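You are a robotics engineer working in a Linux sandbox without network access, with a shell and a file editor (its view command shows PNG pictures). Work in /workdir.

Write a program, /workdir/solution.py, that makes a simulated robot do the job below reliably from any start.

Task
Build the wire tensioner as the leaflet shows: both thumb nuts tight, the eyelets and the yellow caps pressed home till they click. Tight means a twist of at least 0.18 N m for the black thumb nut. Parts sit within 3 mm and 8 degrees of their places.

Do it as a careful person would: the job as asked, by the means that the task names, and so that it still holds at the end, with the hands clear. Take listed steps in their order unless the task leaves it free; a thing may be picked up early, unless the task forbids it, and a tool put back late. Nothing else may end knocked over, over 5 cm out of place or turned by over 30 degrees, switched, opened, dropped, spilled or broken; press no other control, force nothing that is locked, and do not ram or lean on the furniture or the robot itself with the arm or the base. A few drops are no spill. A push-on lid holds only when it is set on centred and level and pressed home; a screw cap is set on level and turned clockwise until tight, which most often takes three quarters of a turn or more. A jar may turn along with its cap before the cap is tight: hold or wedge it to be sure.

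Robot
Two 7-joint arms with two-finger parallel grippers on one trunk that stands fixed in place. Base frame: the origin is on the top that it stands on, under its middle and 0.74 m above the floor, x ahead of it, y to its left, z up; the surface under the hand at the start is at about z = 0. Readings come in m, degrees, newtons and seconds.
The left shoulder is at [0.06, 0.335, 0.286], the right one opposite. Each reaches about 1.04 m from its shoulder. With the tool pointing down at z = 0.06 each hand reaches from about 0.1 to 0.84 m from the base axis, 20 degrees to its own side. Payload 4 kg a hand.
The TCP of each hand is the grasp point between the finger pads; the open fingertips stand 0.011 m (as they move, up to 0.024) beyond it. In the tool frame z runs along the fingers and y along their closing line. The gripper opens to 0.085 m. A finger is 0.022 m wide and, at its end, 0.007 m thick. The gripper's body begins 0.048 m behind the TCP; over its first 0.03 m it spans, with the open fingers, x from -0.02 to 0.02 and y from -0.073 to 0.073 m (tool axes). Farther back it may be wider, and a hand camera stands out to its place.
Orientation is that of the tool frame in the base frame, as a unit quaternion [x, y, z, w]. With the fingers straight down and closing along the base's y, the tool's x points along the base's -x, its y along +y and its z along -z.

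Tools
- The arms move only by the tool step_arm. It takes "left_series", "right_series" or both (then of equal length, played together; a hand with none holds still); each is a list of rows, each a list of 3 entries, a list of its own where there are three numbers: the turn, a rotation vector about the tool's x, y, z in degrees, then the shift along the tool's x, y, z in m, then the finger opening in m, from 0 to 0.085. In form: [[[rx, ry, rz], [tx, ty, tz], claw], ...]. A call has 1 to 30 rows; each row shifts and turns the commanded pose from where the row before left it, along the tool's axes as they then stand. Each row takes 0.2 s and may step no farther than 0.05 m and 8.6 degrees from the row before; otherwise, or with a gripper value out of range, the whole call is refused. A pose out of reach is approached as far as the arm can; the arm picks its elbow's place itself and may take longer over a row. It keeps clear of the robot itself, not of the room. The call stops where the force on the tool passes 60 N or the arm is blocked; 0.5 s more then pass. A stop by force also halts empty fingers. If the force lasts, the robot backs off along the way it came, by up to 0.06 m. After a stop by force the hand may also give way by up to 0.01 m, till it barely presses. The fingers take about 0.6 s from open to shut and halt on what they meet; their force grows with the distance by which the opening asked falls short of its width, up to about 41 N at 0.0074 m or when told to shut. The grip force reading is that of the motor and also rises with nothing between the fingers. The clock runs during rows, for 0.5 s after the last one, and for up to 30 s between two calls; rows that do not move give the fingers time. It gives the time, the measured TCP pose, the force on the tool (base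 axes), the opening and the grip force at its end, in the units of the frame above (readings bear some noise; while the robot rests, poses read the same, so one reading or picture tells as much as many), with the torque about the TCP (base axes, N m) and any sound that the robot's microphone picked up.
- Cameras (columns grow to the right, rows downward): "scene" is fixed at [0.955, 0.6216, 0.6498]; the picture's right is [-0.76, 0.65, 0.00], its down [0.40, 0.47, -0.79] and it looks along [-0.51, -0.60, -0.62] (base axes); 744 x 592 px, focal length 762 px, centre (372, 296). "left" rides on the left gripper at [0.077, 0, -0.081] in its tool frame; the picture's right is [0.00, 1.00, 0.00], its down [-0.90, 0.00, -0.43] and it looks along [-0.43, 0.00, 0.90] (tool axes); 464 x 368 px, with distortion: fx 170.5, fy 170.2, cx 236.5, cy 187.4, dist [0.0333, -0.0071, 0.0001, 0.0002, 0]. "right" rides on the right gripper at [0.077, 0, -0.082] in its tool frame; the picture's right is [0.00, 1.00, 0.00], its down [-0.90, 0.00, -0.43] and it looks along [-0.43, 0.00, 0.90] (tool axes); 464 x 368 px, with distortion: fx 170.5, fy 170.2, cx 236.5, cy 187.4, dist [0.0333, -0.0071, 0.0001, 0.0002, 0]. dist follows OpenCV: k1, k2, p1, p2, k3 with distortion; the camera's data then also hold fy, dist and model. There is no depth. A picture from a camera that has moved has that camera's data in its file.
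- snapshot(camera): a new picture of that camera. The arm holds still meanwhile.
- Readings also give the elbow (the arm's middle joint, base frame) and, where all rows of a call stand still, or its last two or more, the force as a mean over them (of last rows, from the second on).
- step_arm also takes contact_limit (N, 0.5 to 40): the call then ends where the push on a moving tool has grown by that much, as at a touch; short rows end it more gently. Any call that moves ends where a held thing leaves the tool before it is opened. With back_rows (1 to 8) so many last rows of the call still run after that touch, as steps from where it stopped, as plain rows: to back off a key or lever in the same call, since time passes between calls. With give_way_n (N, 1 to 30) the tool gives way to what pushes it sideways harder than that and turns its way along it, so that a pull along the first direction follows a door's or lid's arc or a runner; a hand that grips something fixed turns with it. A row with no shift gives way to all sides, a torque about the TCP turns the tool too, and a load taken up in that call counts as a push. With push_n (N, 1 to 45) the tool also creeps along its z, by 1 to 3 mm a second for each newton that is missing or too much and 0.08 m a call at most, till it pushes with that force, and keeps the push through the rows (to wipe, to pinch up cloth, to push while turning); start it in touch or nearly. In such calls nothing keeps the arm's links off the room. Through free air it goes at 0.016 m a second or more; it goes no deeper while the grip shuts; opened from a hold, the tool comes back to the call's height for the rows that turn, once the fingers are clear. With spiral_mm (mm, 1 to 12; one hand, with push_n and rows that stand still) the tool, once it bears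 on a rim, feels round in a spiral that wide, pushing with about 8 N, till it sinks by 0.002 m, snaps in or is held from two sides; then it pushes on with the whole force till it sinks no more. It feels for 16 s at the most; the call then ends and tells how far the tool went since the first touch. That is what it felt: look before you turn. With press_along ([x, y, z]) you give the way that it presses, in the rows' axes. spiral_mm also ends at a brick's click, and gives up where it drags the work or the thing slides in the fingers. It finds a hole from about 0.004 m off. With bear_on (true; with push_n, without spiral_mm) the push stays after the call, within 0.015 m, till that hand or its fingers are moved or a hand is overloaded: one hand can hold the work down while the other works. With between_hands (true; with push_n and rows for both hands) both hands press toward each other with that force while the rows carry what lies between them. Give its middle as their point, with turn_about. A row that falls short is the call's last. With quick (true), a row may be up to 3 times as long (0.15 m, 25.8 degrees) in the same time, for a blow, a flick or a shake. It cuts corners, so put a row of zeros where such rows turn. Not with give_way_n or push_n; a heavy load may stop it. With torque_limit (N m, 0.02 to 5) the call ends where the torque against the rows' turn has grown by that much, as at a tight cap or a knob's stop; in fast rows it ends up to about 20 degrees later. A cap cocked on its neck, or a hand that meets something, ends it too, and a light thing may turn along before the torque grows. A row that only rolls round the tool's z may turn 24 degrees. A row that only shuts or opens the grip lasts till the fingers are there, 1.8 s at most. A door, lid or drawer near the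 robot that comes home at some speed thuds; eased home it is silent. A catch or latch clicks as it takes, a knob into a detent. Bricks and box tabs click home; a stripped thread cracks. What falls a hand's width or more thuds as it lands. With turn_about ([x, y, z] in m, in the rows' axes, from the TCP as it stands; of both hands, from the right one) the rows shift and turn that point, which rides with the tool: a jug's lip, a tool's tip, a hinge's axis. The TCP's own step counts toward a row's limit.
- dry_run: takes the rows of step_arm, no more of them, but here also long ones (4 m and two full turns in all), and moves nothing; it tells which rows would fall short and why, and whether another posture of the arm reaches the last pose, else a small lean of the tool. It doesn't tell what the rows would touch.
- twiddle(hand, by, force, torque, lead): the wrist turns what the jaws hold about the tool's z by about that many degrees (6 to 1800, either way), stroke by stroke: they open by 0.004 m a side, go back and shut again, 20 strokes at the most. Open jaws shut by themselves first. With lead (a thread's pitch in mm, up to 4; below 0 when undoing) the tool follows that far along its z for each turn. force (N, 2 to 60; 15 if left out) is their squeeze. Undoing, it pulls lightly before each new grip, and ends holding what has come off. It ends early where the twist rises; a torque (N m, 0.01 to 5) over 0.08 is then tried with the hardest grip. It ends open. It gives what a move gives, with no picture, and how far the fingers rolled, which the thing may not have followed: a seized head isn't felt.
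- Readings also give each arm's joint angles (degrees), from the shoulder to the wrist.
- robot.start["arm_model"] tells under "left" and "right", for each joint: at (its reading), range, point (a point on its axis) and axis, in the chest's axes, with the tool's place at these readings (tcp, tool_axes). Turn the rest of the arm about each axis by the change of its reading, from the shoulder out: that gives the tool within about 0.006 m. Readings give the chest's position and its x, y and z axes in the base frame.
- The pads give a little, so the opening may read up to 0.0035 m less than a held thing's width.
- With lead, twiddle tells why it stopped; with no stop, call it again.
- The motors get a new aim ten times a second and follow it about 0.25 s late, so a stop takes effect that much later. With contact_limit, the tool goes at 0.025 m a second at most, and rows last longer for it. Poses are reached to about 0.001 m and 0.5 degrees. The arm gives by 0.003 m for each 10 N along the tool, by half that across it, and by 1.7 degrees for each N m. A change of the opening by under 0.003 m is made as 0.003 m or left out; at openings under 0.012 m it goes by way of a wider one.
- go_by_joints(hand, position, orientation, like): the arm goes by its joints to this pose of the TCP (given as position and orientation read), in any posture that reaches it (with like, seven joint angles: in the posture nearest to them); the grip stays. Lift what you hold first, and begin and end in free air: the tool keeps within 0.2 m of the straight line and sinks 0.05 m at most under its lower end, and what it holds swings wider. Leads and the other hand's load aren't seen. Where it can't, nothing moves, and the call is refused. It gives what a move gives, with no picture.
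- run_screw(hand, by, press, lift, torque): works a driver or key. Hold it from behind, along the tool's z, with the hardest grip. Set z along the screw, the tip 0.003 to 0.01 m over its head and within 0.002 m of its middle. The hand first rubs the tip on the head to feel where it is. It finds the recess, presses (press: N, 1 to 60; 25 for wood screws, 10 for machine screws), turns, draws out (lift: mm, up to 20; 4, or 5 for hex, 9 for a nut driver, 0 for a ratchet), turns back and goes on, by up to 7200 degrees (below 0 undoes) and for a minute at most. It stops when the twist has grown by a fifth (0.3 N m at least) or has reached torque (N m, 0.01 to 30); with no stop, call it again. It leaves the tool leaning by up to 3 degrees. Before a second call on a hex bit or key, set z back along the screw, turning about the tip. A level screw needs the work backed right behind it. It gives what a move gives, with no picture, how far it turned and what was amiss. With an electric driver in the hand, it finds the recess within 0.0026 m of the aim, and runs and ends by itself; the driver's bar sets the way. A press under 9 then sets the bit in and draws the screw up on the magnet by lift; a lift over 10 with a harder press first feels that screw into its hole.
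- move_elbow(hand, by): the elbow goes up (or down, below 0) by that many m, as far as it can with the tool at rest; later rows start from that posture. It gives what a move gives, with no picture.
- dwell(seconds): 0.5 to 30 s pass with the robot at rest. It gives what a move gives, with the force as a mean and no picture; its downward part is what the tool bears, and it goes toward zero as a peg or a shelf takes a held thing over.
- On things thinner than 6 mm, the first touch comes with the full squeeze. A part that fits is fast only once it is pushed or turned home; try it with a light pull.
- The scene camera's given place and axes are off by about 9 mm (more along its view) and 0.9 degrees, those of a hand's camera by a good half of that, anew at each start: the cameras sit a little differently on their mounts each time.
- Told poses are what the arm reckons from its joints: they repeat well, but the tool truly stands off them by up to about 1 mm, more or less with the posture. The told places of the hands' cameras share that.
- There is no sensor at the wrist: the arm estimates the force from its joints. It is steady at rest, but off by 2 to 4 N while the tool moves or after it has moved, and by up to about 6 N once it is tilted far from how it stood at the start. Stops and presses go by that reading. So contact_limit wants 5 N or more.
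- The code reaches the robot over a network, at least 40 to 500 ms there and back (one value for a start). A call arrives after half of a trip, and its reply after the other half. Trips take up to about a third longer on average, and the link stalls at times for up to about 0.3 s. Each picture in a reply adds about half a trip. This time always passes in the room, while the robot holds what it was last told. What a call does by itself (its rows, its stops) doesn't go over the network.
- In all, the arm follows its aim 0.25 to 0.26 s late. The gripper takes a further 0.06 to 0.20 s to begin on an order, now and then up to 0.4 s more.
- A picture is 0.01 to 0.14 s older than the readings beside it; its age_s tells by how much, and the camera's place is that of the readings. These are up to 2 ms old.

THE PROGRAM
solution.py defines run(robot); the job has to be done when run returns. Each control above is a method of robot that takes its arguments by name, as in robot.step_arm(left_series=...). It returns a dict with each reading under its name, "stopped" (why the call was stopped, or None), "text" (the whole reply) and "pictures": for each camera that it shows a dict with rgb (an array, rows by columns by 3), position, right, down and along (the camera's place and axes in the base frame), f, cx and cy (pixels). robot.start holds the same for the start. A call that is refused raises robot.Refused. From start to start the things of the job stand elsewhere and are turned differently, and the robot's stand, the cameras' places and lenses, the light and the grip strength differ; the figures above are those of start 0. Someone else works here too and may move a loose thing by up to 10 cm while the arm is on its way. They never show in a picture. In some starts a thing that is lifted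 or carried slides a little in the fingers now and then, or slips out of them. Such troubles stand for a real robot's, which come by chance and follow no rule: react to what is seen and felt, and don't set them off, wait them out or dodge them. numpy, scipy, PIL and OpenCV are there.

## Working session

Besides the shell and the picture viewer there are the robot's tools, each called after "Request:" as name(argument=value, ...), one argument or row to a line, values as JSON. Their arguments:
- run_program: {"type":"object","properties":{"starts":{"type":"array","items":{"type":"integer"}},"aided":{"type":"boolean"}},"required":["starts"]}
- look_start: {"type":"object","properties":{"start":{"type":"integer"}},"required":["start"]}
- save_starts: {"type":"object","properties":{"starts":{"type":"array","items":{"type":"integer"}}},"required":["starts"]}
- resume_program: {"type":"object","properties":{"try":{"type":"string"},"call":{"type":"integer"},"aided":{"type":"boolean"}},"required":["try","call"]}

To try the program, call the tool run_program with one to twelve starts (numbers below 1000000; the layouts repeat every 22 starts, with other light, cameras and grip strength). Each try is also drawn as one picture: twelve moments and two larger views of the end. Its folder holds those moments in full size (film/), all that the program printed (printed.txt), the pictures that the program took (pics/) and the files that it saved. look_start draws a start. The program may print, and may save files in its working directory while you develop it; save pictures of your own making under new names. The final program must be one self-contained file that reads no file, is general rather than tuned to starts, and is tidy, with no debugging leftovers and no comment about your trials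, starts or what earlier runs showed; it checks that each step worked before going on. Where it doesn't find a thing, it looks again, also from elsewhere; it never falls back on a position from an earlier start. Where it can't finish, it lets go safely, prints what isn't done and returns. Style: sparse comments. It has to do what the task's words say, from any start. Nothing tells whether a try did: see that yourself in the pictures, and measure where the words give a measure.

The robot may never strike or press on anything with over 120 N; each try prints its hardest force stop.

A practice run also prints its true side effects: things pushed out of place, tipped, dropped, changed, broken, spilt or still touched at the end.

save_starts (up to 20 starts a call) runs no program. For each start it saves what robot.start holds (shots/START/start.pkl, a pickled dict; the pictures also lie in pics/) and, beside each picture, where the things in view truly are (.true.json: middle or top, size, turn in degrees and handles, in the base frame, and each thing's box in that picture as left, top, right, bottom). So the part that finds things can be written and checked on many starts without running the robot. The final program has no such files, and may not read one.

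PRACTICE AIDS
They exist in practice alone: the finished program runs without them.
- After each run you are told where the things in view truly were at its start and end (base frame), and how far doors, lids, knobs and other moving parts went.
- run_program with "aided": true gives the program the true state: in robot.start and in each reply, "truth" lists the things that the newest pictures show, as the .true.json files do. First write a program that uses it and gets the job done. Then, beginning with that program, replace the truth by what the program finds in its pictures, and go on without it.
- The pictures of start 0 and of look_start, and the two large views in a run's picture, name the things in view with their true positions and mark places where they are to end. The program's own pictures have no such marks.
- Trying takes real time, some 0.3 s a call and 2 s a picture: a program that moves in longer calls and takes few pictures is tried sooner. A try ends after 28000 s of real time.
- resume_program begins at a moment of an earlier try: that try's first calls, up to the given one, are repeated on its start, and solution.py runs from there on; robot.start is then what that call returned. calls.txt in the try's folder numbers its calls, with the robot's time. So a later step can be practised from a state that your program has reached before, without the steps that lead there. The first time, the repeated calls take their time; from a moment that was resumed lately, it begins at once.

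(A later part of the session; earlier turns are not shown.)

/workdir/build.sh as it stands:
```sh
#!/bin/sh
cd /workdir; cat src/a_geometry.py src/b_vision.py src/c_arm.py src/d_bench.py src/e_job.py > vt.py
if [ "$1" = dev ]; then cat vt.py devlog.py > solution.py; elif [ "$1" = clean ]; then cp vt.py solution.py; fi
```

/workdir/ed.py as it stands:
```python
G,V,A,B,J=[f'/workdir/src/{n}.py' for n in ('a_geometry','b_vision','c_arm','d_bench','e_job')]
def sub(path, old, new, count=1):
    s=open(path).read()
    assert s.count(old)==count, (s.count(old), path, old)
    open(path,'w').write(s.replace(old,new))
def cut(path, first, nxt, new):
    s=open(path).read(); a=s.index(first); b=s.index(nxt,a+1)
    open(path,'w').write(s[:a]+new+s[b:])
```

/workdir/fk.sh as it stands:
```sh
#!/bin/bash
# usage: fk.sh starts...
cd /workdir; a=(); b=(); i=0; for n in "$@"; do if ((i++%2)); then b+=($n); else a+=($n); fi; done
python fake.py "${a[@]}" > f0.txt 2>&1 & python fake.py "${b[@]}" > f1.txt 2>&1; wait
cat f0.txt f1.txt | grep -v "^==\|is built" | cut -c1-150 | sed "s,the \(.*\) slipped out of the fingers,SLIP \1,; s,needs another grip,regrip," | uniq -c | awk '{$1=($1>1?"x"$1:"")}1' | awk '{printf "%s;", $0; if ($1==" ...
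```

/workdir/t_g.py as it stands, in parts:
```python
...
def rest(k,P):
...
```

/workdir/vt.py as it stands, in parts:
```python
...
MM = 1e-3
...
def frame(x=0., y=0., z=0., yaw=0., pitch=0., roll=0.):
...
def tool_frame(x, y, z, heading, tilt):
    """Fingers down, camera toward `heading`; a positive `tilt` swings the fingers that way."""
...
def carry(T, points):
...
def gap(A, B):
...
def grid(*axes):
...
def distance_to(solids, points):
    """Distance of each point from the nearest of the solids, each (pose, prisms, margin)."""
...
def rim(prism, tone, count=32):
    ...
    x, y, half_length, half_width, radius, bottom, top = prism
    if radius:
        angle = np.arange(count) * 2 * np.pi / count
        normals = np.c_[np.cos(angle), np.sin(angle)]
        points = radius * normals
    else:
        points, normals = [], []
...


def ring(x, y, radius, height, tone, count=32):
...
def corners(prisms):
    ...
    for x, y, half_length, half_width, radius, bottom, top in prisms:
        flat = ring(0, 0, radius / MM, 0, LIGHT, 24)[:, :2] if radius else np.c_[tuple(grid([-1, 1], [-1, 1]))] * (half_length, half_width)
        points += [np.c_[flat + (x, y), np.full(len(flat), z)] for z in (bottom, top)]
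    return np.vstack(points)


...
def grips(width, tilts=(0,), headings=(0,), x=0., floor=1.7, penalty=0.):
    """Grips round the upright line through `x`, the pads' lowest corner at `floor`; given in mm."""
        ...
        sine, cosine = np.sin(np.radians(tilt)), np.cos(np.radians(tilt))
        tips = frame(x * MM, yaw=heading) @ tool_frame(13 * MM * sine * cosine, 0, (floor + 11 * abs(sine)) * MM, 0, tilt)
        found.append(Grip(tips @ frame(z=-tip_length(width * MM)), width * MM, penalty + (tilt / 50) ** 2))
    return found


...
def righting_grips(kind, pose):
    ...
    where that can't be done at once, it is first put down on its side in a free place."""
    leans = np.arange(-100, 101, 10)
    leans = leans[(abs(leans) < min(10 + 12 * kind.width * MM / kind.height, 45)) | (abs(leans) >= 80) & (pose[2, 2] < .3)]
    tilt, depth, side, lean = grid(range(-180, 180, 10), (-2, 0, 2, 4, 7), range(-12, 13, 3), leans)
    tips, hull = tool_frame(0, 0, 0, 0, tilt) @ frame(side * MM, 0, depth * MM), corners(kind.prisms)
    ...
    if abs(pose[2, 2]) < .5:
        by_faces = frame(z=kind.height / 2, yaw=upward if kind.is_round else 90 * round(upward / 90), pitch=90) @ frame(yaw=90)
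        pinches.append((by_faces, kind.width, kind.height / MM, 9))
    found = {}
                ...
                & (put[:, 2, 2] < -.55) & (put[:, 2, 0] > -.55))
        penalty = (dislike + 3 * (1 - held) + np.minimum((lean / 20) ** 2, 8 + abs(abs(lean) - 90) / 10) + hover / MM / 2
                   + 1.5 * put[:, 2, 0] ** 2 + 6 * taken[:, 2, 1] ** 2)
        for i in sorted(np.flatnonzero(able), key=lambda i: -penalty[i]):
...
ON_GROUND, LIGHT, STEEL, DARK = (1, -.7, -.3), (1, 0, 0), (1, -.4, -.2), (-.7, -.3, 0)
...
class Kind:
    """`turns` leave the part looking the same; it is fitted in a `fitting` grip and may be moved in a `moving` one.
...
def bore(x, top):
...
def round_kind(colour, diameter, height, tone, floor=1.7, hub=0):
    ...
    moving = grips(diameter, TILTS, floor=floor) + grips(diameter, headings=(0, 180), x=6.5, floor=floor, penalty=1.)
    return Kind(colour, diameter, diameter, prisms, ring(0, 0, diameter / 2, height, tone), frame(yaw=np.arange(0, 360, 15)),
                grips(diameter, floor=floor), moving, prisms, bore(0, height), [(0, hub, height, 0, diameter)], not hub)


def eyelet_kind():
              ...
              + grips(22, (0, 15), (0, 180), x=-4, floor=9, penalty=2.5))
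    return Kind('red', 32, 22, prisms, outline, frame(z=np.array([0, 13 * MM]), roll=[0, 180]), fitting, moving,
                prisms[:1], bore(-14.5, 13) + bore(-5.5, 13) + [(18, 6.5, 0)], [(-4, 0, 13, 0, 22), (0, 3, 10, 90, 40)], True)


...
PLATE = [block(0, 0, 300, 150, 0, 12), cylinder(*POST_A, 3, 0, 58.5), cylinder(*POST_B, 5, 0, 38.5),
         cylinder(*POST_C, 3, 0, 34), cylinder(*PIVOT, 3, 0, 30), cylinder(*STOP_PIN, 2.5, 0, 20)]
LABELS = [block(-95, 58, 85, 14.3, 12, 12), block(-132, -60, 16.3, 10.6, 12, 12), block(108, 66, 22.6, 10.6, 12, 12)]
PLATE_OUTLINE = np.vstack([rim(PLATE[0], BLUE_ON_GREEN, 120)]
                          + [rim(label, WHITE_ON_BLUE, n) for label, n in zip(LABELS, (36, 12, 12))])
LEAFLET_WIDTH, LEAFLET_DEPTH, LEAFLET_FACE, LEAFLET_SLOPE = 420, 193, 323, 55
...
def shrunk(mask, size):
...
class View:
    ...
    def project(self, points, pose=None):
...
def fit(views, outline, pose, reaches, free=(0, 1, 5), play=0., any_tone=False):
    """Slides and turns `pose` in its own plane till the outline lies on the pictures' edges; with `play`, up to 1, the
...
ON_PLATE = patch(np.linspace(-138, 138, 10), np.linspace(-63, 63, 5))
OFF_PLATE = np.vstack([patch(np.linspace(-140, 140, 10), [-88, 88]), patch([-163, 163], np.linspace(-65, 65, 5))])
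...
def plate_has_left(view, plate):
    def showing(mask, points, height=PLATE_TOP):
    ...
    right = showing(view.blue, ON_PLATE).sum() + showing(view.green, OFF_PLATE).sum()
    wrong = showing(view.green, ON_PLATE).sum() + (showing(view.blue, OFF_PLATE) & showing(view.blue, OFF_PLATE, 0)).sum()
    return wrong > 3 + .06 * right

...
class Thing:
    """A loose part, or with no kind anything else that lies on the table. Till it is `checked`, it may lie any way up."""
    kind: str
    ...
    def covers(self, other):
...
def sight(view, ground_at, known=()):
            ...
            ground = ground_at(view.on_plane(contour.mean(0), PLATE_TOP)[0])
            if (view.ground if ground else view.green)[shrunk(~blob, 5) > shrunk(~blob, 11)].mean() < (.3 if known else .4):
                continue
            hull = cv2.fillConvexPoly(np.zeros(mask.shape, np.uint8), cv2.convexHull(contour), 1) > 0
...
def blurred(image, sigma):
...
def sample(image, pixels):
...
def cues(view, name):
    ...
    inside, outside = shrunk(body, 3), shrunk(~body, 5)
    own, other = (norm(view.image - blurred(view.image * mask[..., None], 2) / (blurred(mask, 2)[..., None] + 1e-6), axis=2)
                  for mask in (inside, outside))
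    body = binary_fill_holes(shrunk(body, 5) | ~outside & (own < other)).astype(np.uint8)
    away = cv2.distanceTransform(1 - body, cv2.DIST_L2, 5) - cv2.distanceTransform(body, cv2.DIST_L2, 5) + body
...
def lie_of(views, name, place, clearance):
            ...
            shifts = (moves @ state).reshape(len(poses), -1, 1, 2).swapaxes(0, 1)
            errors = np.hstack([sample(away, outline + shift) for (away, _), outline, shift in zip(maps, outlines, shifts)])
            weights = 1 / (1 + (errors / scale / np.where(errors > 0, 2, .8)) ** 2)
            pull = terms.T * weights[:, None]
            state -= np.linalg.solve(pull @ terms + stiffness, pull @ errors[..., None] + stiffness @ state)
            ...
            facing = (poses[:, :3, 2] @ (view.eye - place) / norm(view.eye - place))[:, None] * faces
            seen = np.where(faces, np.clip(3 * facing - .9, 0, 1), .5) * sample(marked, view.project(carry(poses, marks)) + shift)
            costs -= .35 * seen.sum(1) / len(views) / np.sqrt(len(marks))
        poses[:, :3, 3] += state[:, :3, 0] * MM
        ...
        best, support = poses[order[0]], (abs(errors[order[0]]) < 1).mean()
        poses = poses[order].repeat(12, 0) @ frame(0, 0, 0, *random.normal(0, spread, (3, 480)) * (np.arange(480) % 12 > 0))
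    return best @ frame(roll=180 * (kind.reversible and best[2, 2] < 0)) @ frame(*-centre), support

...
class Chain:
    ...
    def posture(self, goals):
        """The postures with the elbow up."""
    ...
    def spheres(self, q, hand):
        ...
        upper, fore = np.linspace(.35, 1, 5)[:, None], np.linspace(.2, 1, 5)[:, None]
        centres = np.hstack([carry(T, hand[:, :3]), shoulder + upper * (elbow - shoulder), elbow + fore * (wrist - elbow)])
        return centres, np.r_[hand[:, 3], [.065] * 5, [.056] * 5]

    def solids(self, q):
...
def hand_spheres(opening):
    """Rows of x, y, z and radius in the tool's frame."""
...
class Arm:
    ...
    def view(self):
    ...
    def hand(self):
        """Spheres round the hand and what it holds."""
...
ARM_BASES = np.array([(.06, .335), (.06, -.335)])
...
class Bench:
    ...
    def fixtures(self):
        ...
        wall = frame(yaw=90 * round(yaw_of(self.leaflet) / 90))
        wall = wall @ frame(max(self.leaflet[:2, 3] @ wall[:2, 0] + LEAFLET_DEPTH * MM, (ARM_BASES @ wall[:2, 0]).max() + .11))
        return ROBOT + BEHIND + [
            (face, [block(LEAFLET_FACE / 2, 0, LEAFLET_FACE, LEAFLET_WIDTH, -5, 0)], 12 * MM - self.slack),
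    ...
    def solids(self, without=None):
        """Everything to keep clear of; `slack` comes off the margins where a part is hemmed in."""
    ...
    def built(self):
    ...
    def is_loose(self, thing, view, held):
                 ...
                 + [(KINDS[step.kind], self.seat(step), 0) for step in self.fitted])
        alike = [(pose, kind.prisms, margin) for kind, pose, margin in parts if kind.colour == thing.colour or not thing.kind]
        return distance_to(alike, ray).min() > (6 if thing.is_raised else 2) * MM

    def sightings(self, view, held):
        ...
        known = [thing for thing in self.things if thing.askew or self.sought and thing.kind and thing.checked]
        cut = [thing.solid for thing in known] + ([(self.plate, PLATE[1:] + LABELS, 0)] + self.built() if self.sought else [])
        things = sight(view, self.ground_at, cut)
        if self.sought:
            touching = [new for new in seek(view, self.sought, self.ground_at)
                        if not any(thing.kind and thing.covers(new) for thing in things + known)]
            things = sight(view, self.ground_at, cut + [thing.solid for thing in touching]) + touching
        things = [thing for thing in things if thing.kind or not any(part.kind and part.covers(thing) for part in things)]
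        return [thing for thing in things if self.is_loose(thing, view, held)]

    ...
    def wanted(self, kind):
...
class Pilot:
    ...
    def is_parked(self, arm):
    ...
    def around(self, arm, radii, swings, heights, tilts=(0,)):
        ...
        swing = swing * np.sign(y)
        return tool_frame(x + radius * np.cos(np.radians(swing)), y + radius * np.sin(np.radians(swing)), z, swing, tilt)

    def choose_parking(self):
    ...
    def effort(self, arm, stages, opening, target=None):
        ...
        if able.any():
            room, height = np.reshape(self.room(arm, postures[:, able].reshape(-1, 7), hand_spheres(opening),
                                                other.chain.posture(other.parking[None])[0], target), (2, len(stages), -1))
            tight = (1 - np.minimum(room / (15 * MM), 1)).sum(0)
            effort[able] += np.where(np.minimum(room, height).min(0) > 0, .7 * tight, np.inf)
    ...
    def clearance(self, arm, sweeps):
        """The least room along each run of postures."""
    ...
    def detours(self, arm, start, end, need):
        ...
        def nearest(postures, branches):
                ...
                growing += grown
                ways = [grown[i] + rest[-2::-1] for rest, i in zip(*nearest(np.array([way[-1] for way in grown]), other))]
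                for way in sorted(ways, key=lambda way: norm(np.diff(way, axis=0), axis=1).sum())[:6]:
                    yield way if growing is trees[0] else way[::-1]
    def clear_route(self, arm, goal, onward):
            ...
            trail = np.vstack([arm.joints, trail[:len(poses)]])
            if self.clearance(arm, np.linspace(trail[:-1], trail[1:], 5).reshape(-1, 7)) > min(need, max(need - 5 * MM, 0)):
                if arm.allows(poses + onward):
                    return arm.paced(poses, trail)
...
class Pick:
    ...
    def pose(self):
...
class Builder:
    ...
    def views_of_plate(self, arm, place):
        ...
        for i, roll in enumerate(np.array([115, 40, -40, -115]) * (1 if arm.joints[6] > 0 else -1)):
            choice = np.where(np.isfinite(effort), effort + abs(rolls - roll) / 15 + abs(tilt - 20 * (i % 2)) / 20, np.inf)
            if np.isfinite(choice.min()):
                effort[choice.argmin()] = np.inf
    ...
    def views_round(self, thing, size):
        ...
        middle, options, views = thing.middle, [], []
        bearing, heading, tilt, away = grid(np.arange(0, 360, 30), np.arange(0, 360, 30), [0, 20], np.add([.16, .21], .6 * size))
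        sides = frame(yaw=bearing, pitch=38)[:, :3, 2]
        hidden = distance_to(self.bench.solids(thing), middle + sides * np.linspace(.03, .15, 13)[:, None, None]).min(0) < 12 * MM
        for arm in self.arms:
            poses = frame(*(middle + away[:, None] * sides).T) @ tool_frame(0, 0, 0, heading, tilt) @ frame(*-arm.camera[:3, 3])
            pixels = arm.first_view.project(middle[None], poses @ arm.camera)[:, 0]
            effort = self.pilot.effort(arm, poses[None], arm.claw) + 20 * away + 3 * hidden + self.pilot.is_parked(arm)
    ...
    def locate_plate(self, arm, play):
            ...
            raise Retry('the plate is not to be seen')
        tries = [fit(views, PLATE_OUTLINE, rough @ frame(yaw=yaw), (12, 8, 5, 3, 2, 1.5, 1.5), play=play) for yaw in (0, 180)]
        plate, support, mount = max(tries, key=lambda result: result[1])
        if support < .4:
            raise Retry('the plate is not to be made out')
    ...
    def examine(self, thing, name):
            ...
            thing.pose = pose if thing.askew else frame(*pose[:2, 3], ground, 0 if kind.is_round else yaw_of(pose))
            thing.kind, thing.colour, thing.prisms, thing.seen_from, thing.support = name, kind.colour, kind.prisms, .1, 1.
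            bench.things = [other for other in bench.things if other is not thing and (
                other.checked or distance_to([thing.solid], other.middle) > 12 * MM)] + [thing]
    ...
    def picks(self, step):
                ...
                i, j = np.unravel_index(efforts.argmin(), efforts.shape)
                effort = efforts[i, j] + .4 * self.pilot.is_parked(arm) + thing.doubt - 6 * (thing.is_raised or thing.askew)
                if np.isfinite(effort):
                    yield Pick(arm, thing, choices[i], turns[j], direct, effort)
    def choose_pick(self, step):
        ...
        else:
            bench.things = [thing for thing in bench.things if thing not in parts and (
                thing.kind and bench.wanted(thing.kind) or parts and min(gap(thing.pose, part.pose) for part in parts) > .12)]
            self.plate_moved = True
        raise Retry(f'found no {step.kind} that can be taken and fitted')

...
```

```bash
cd /workdir && ./build.sh && (TROUBLE=1 ./fk.sh 1 4 9 14 > before.txt; cp f0.txt b0.txt; cp f1.txt b1.txt; TROUBLE=.001 DROP=.05 ./fk.sh 2 5 >> before.txt; cat f0.txt f1.txt > b2.txt); cat before.txt
cat > e10.py <<'E'
from ed import *
sub(G, """        flat = ring(0, 0, radius / MM, 0, LIGHT, 24)[:, :2] if radius else np.c_[tuple(grid([-1, 1], [-1, 1]))] * (half_length, half_width)
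""", """        if radius:
            flat = ring(0, 0, radius / MM, 0, LIGHT, 24)[:, :2]
        else:
            flat = np.transpose(grid([-half_length, half_length], [-half_width, half_width]))
""")
sub(G, """        tips = frame(x * MM, yaw=heading) @ tool_frame(13 * MM * sine * cosine, 0, (floor + 11 * abs(sine)) * MM, 0, tilt)
""", """        ahead, height = 13 * MM * sine * cosine, (floor + 11 * abs(sine)) * MM
        tips = frame(x * MM, yaw=heading) @ tool_frame(ahead, 0, height, 0, tilt)
""")
sub(G, """    leans = np.arange(-100, 101, 10)
    leans = leans[(abs(leans) < min(10 + 12 * kind.width * MM / kind.height, 45)) | (abs(leans) >= 80) & (pose[2, 2] < .3)]
""", """    leans, topples_at = np.arange(-100, 101, 10), min(10 + 12 * kind.width * MM / kind.height, 45)
    leans = leans[(abs(leans) < topples_at) | (abs(leans) >= 80) & (pose[2, 2] < .3)]
""")
sub(G, """        by_faces = frame(z=kind.height / 2, yaw=upward if kind.is_round else 90 * round(upward / 90), pitch=90) @ frame(yaw=90)
""", """        yaw = upward if kind.is_round else 90 * round(upward / 90)
        by_faces = frame(z=kind.height / 2, yaw=yaw, pitch=90) @ frame(yaw=90)
""")
sub(G, """        penalty = (dislike + 3 * (1 - held) + np.minimum((lean / 20) ** 2, 8 + abs(abs(lean) - 90) / 10) + hover / MM / 2
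                   + 1.5 * put""", """        penalty = (dislike + 3 * (1 - held) + np.minimum((lean / 20) ** 2, 8 + abs(abs(lean) - 90) / 10)
                   + hover / MM / 2 + 1.5 * put""")
sub(G, """    return Kind(colour, diameter, diameter, prisms, ring(0, 0, diameter / 2, height, tone), frame(yaw=np.arange(0, 360, 15)),
                grips(diameter, floor=floor), moving, prisms, bore(0, height), [(0, hub, height, 0, diameter)], not hub)
""", """    outline, turns = ring(0, 0, diameter / 2, height, tone), frame(yaw=np.arange(0, 360, 15))
    return Kind(colour, diameter, diameter, prisms, outline, turns, grips(diameter, floor=floor), moving,
                prisms, bore(0, height), [(0, hub, height, 0, diameter)], not hub)
""")
sub(G, """    return Kind('red', 32, 22, prisms, outline, frame(z=np.array([0, 13 * MM]), roll=[0, 180]), fitting, moving,
                prisms[:1], bore(-14.5, 13) + bore(-5.5, 13) + [(18, 6.5, 0)], [(-4, 0, 13, 0, 22), (0, 3, 10, 90, 40)], True)
""", """    marks, pinches = bore(-14.5, 13) + bore(-5.5, 13) + [(18, 6.5, 0)], [(-4, 0, 13, 0, 22), (0, 3, 10, 90, 40)]
    return Kind('red', 32, 22, prisms, outline, frame(z=np.array([0, 13 * MM]), roll=[0, 180]), fitting, moving,
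                prisms[:1], marks, pinches, True)
""")
sub(V, """    wrong = showing(view.green, ON_PLATE).sum() + (showing(view.blue, OFF_PLATE) & showing(view.blue, OFF_PLATE, 0)).sum()
""", """    blue_beside = showing(view.blue, OFF_PLATE) & showing(view.blue, OFF_PLATE, 0)
    wrong = showing(view.green, ON_PLATE).sum() + blue_beside.sum()
""")
sub(V, """A loose part, or with no kind anything else that lies on the table. Till it is `checked`, it may lie any way up.""",
       """A loose part, or with no kind anything else on the table. Till it is `checked`, it may lie any way up.""")
sub(V, """            if (view.ground if ground else view.green)[shrunk(~blob, 5) > shrunk(~blob, 11)].mean() < (.3 if known else .4):
""", """            beside = shrunk(~blob, 5) > shrunk(~blob, 11)
            if (view.ground if ground else view.green)[beside].mean() < (.3 if known else .4):
""")
sub(V, """    own, other = (norm(view.image - blurred(view.image * mask[..., None], 2) / (blurred(mask, 2)[..., None] + 1e-6), axis=2)
                  for mask in (inside, outside))
""", """    shades = (blurred(view.image * mask[..., None], 2) / (blurred(mask, 2)[..., None] + 1e-6)
              for mask in (inside, outside))
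    own, other = (norm(view.image - shade, axis=2) for shade in shades)
""")
sub(V, """            errors = np.hstack([sample(away, outline + shift) for (away, _), outline, shift in zip(maps, outlines, shifts)])
""", """            errors = np.hstack([sample(away, outline + shift)
                                for (away, _), outline, shift in zip(maps, outlines, shifts)])
""")
sub(V, """            seen = np.where(faces, np.clip(3 * facing - .9, 0, 1), .5) * sample(marked, view.project(carry(poses, marks)) + shift)
""", """            pixels = view.project(carry(poses, marks)) + shift
            seen = np.where(faces, np.clip(3 * facing - .9, 0, 1), .5) * sample(marked, pixels)
""")
sub(V, """        poses = poses[order].repeat(12, 0) @ frame(0, 0, 0, *random.normal(0, spread, (3, 480)) * (np.arange(480) % 12 > 0))
""", """        jitter = random.normal(0, spread, (3, 480)) * (np.arange(480) % 12 > 0)
        poses = poses[order].repeat(12, 0) @ frame(0, 0, 0, *jitter)
""")
sub(A, """        centres = np.hstack([carry(T, hand[:, :3]), shoulder + upper * (elbow - shoulder), elbow + fore * (wrist - elbow)])
        return centres, np.r_""", """        limbs = [shoulder + upper * (elbow - shoulder), elbow + fore * (wrist - elbow)]
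        return np.hstack([carry(T, hand[:, :3]), *limbs]), np.r_""")
sub(B, """        wall = wall @ frame(max(self.leaflet[:2, 3] @ wall[:2, 0] + LEAFLET_DEPTH * MM, (ARM_BASES @ wall[:2, 0]).max() + .11))
""", """        back = wall[:2, 0]
        wall = wall @ frame(max(self.leaflet[:2, 3] @ back + LEAFLET_DEPTH * MM, (ARM_BASES @ back).max() + .11))
""")
sub(B, """        alike = [(pose, kind.prisms, margin) for kind, pose, margin in parts if kind.colour == thing.colour or not thing.kind]
""", """        alike = [(pose, kind.prisms, margin) for kind, pose, margin in parts
                 if kind.colour == thing.colour or not thing.kind]
""")
sub(B, """        cut = [thing.solid for thing in known] + ([(self.plate, PLATE[1:] + LABELS, 0)] + self.built() if self.sought else [])
""", """        cut = [thing.solid for thing in known]
        if self.sought:
            cut += [(self.plate, PLATE[1:] + LABELS, 0)] + self.built()
""")
sub(B, """        things = [thing for thing in things if thing.kind or not any(part.kind and part.covers(thing) for part in things)]
""", """        parts = [thing for thing in things if thing.kind]
        things = [thing for thing in things if thing.kind or not any(part.covers(thing) for part in parts)]
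""")
sub(J, """        return tool_frame(x + radius * np.cos(np.radians(swing)), y + radius * np.sin(np.radians(swing)), z, swing, tilt)
""", """        angle = np.radians(swing)
        return tool_frame(x + radius * np.cos(angle), y + radius * np.sin(angle), z, swing, tilt)
""")
sub(J, """            room, height = np.reshape(self.room(arm, postures[:, able].reshape(-1, 7), hand_spheres(opening),
                                                other.chain.posture(other.parking[None])[0], target), (2, len(stages), -1))
""", """            parked = other.chain.posture(other.parking[None])[0]
            rooms = self.room(arm, postures[:, able].reshape(-1, 7), hand_spheres(opening), parked, target)
            room, height = np.reshape(rooms, (2, len(stages), -1))
""")
sub(J, """                ways = [grown[i] + rest[-2::-1] for rest, i in zip(*nearest(np.array([way[-1] for way in grown]), other))]
""", """                joined = nearest(np.array([way[-1] for way in grown]), other)
                ways = [grown[i] + rest[-2::-1] for rest, i in zip(*joined)]
""")
sub(J, """            if self.clearance(arm, np.linspace(trail[:-1], trail[1:], 5).reshape(-1, 7)) > min(need, max(need - 5 * MM, 0)):
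""", """            sweep = np.linspace(trail[:-1], trail[1:], 5).reshape(-1, 7)
            if self.clearance(arm, sweep) > min(need, max(need - 5 * MM, 0)):
""")
sub(J, """            choice = np.where(np.isfinite(effort), effort + abs(rolls - roll) / 15 + abs(tilt - 20 * (i % 2)) / 20, np.inf)
""", """            choice = effort + abs(rolls - roll) / 15 + abs(tilt - 20 * (i % 2)) / 20
            choice[~np.isfinite(effort)] = np.inf
""")
sub(J, """        bearing, heading, tilt, away = grid(np.arange(0, 360, 30), np.arange(0, 360, 30), [0, 20], np.add([.16, .21], .6 * size))
        sides = frame(yaw=bearing, pitch=38)[:, :3, 2]
        hidden = distance_to(self.bench.solids(thing), middle + sides * np.linspace(.03, .15, 13)[:, None, None]).min(0) < 12 * MM
""", """        circle = np.arange(0, 360, 30)
        bearing, heading, tilt, away = grid(circle, circle, [0, 20], np.add([.16, .21], .6 * size))
        sides = frame(yaw=bearing, pitch=38)[:, :3, 2]
        rays = middle + sides * np.linspace(.03, .15, 13)[:, None, None]
        hidden = distance_to(self.bench.solids(thing), rays).min(0) < 12 * MM
        eyes = frame(*(middle + away[:, None] * sides).T) @ tool_frame(0, 0, 0, heading, tilt)
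""")
sub(J, """            poses = frame(*(middle + away[:, None] * sides).T) @ tool_frame(0, 0, 0, heading, tilt) @ frame(*-arm.camera[:3, 3])
""", """            poses = eyes @ frame(*-arm.camera[:3, 3])
""")
sub(J, """        tries = [fit(views, PLATE_OUTLINE, rough @ frame(yaw=yaw), (12, 8, 5, 3, 2, 1.5, 1.5), play=play) for yaw in (0, 180)]
""", """        tries = [fit(views, PLATE_OUTLINE, rough @ frame(yaw=yaw), (12, 8, 5, 3, 2, 1.5, 1.5), play=play)
                 for yaw in (0, 180)]
""")
sub(J, """            thing.kind, thing.colour, thing.prisms, thing.seen_from, thing.support = name, kind.colour, kind.prisms, .1, 1.
""", """            thing.kind, thing.colour, thing.prisms = name, kind.colour, kind.prisms
            thing.seen_from, thing.support = .1, 1.
""")
sub(J, """                effort = efforts[i, j] + .4 * self.pilot.is_parked(arm) + thing.doubt - 6 * (thing.is_raised or thing.askew)
""", """                urgent = thing.is_raised or thing.askew
                effort = efforts[i, j] + .4 * self.pilot.is_parked(arm) + thing.doubt - 6 * urgent
""")
sub(J, """            bench.things = [thing for thing in bench.things if thing not in parts and (
                thing.kind and bench.wanted(thing.kind) or parts and min(gap(thing.pose, part.pose) for part in parts) > .12)]
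""", """            bench.things = [thing for thing in bench.things if thing not in parts and (
                thing.kind and bench.wanted(thing.kind)
                or parts and min(gap(thing.pose, part.pose) for part in parts) > .12)]
""")
E
python e10.py && ./build.sh && awk 'length>120' vt.py | wc -l
(TROUBLE=1 ./fk.sh 1 4 9 14 > after.txt; cp f0.txt a0.txt; cp f1.txt a1.txt; TROUBLE=.001 DROP=.05 ./fk.sh 2 5 >> after.txt; cat f0.txt f1.txt > a2.txt); cat after.txt; for i in 0 1 2; do diff <(sed 's/cpu [0-9]*//' a$i.txt) <(sed 's/cpu [0-9]*//' b$i.txt) | wc -l; done
```

```text
 SLIP eyelet; * lies 90; SLIP eyelet; * slid eyelet; the eyelet regrip; * moved cap; * moved pulley; * slid pulley; RESULT 1 ok t 1237 calls 576 pics 120 cpu 54 [];
 * go_by_joints; SLIP eyelet; * moved pad; the eyelet in the OUT slot has not stayed on; SLIP eyelet; * lies 90; SLIP eyelet;x2 * moved cap; RESULT 9 ok t 1181 calls 560 pics 116 cpu 48 [];
 * slid lever; RESULT 4 ok t 961 calls 426 pics 79 cpu 31 [];
 * moved lever; the lever regrip; * slid cap; RESULT 14 ok t 982 calls 433 pics 78 cpu 33 [];
 * lies 90; SLIP eyelet; * on the plate; SLIP eyelet; * go_by_joints; * lies 90; SLIP nut; SLIP lever; SLIP pulley; RESULT 2 ok t 1131 calls 543 pics 114 cpu 67 [];
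 * go_by_joints; * lies 90; SLIP eyelet; * lies 90; SLIP eyelet; * on the plate; SLIP disc; * on the plate; * lies 90; SLIP pad;x2 the pad is not where it was; that is a disc;x4 the fingers missed the pad; * lies 90; SLIP nut; the thumb nut over the discs has not stayed on; the nut is not where it was; * lies 90;x3 no clear way for the left arm; SLIP lever; * on the plate; * lies 180; SLIP cap; found no cap that can be taken and fitted; * lies 90; RESULT 5 ok t 1633 calls 826 pics 195 cpu 109 [(444, 'right', 'plate', -3)];
0
 SLIP eyelet; * lies 90; SLIP eyelet; * slid eyelet; the eyelet regrip; * moved cap; * moved pulley; * slid pulley; RESULT 1 ok t 1237 calls 576 pics 120 cpu 55 [];
 * go_by_joints; SLIP eyelet; * moved pad; the eyelet in the OUT slot has not stayed on; SLIP eyelet; * lies 90; SLIP eyelet;x2 * moved cap; RESULT 9 ok t 1181 calls 560 pics 116 cpu 51 [];
 * slid lever; RESULT 4 ok t 961 calls 426 pics 79 cpu 34 [];
 * moved lever; the lever regrip; * slid cap; RESULT 14 ok t 982 calls 433 pics 78 cpu 36 [];
 * lies 90; SLIP eyelet; * on the plate; SLIP eyelet; * go_by_joints; * lies 90; SLIP nut; SLIP lever; SLIP pulley; RESULT 2 ok t 1131 calls 543 pics 114 cpu 72 [];
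 * go_by_joints; * lies 90; SLIP eyelet; * lies 90; SLIP eyelet; * on the plate; SLIP disc; * on the plate; * lies 90; SLIP pad;x2 the pad is not where it was; that is a disc;x4 the fingers missed the pad; * lies 90; SLIP nut; the thumb nut over the discs has not stayed on; the nut is not where it was; * lies 90;x3 no clear way for the left arm; SLIP lever; * on the plate; * lies 180; SLIP cap; found no cap that can be taken and fitted; * lies 90; RESULT 5 ok t 1633 calls 826 pics 195 cpu 115 [(444, 'right', 'plate', -3)];
0
0
0
```

```bash
cd /workdir && ./build.sh clean && grep -c 'development log' solution.py; grep -n 'open(\|pickle\|truth\|import' solution.py; wc -l solution.py; md5sum solution.py
```

```text
0
2:from collections import Counter
3:from contextlib import suppress
4:from copy import copy
5:from dataclasses import dataclass, field, replace
6:from itertools import chain as concatenated, product
8:import cv2
9:import numpy as np
10:from numpy.linalg import inv, norm
11:from scipy.linalg import block_diag
12:from scipy.ndimage import binary_fill_holes
13:from scipy.spatial import Delaunay
14:from scipy.spatial.transform import Rotation
2024 solution.py
b418065ba0f377234289a76505a9b37c  solution.py
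```

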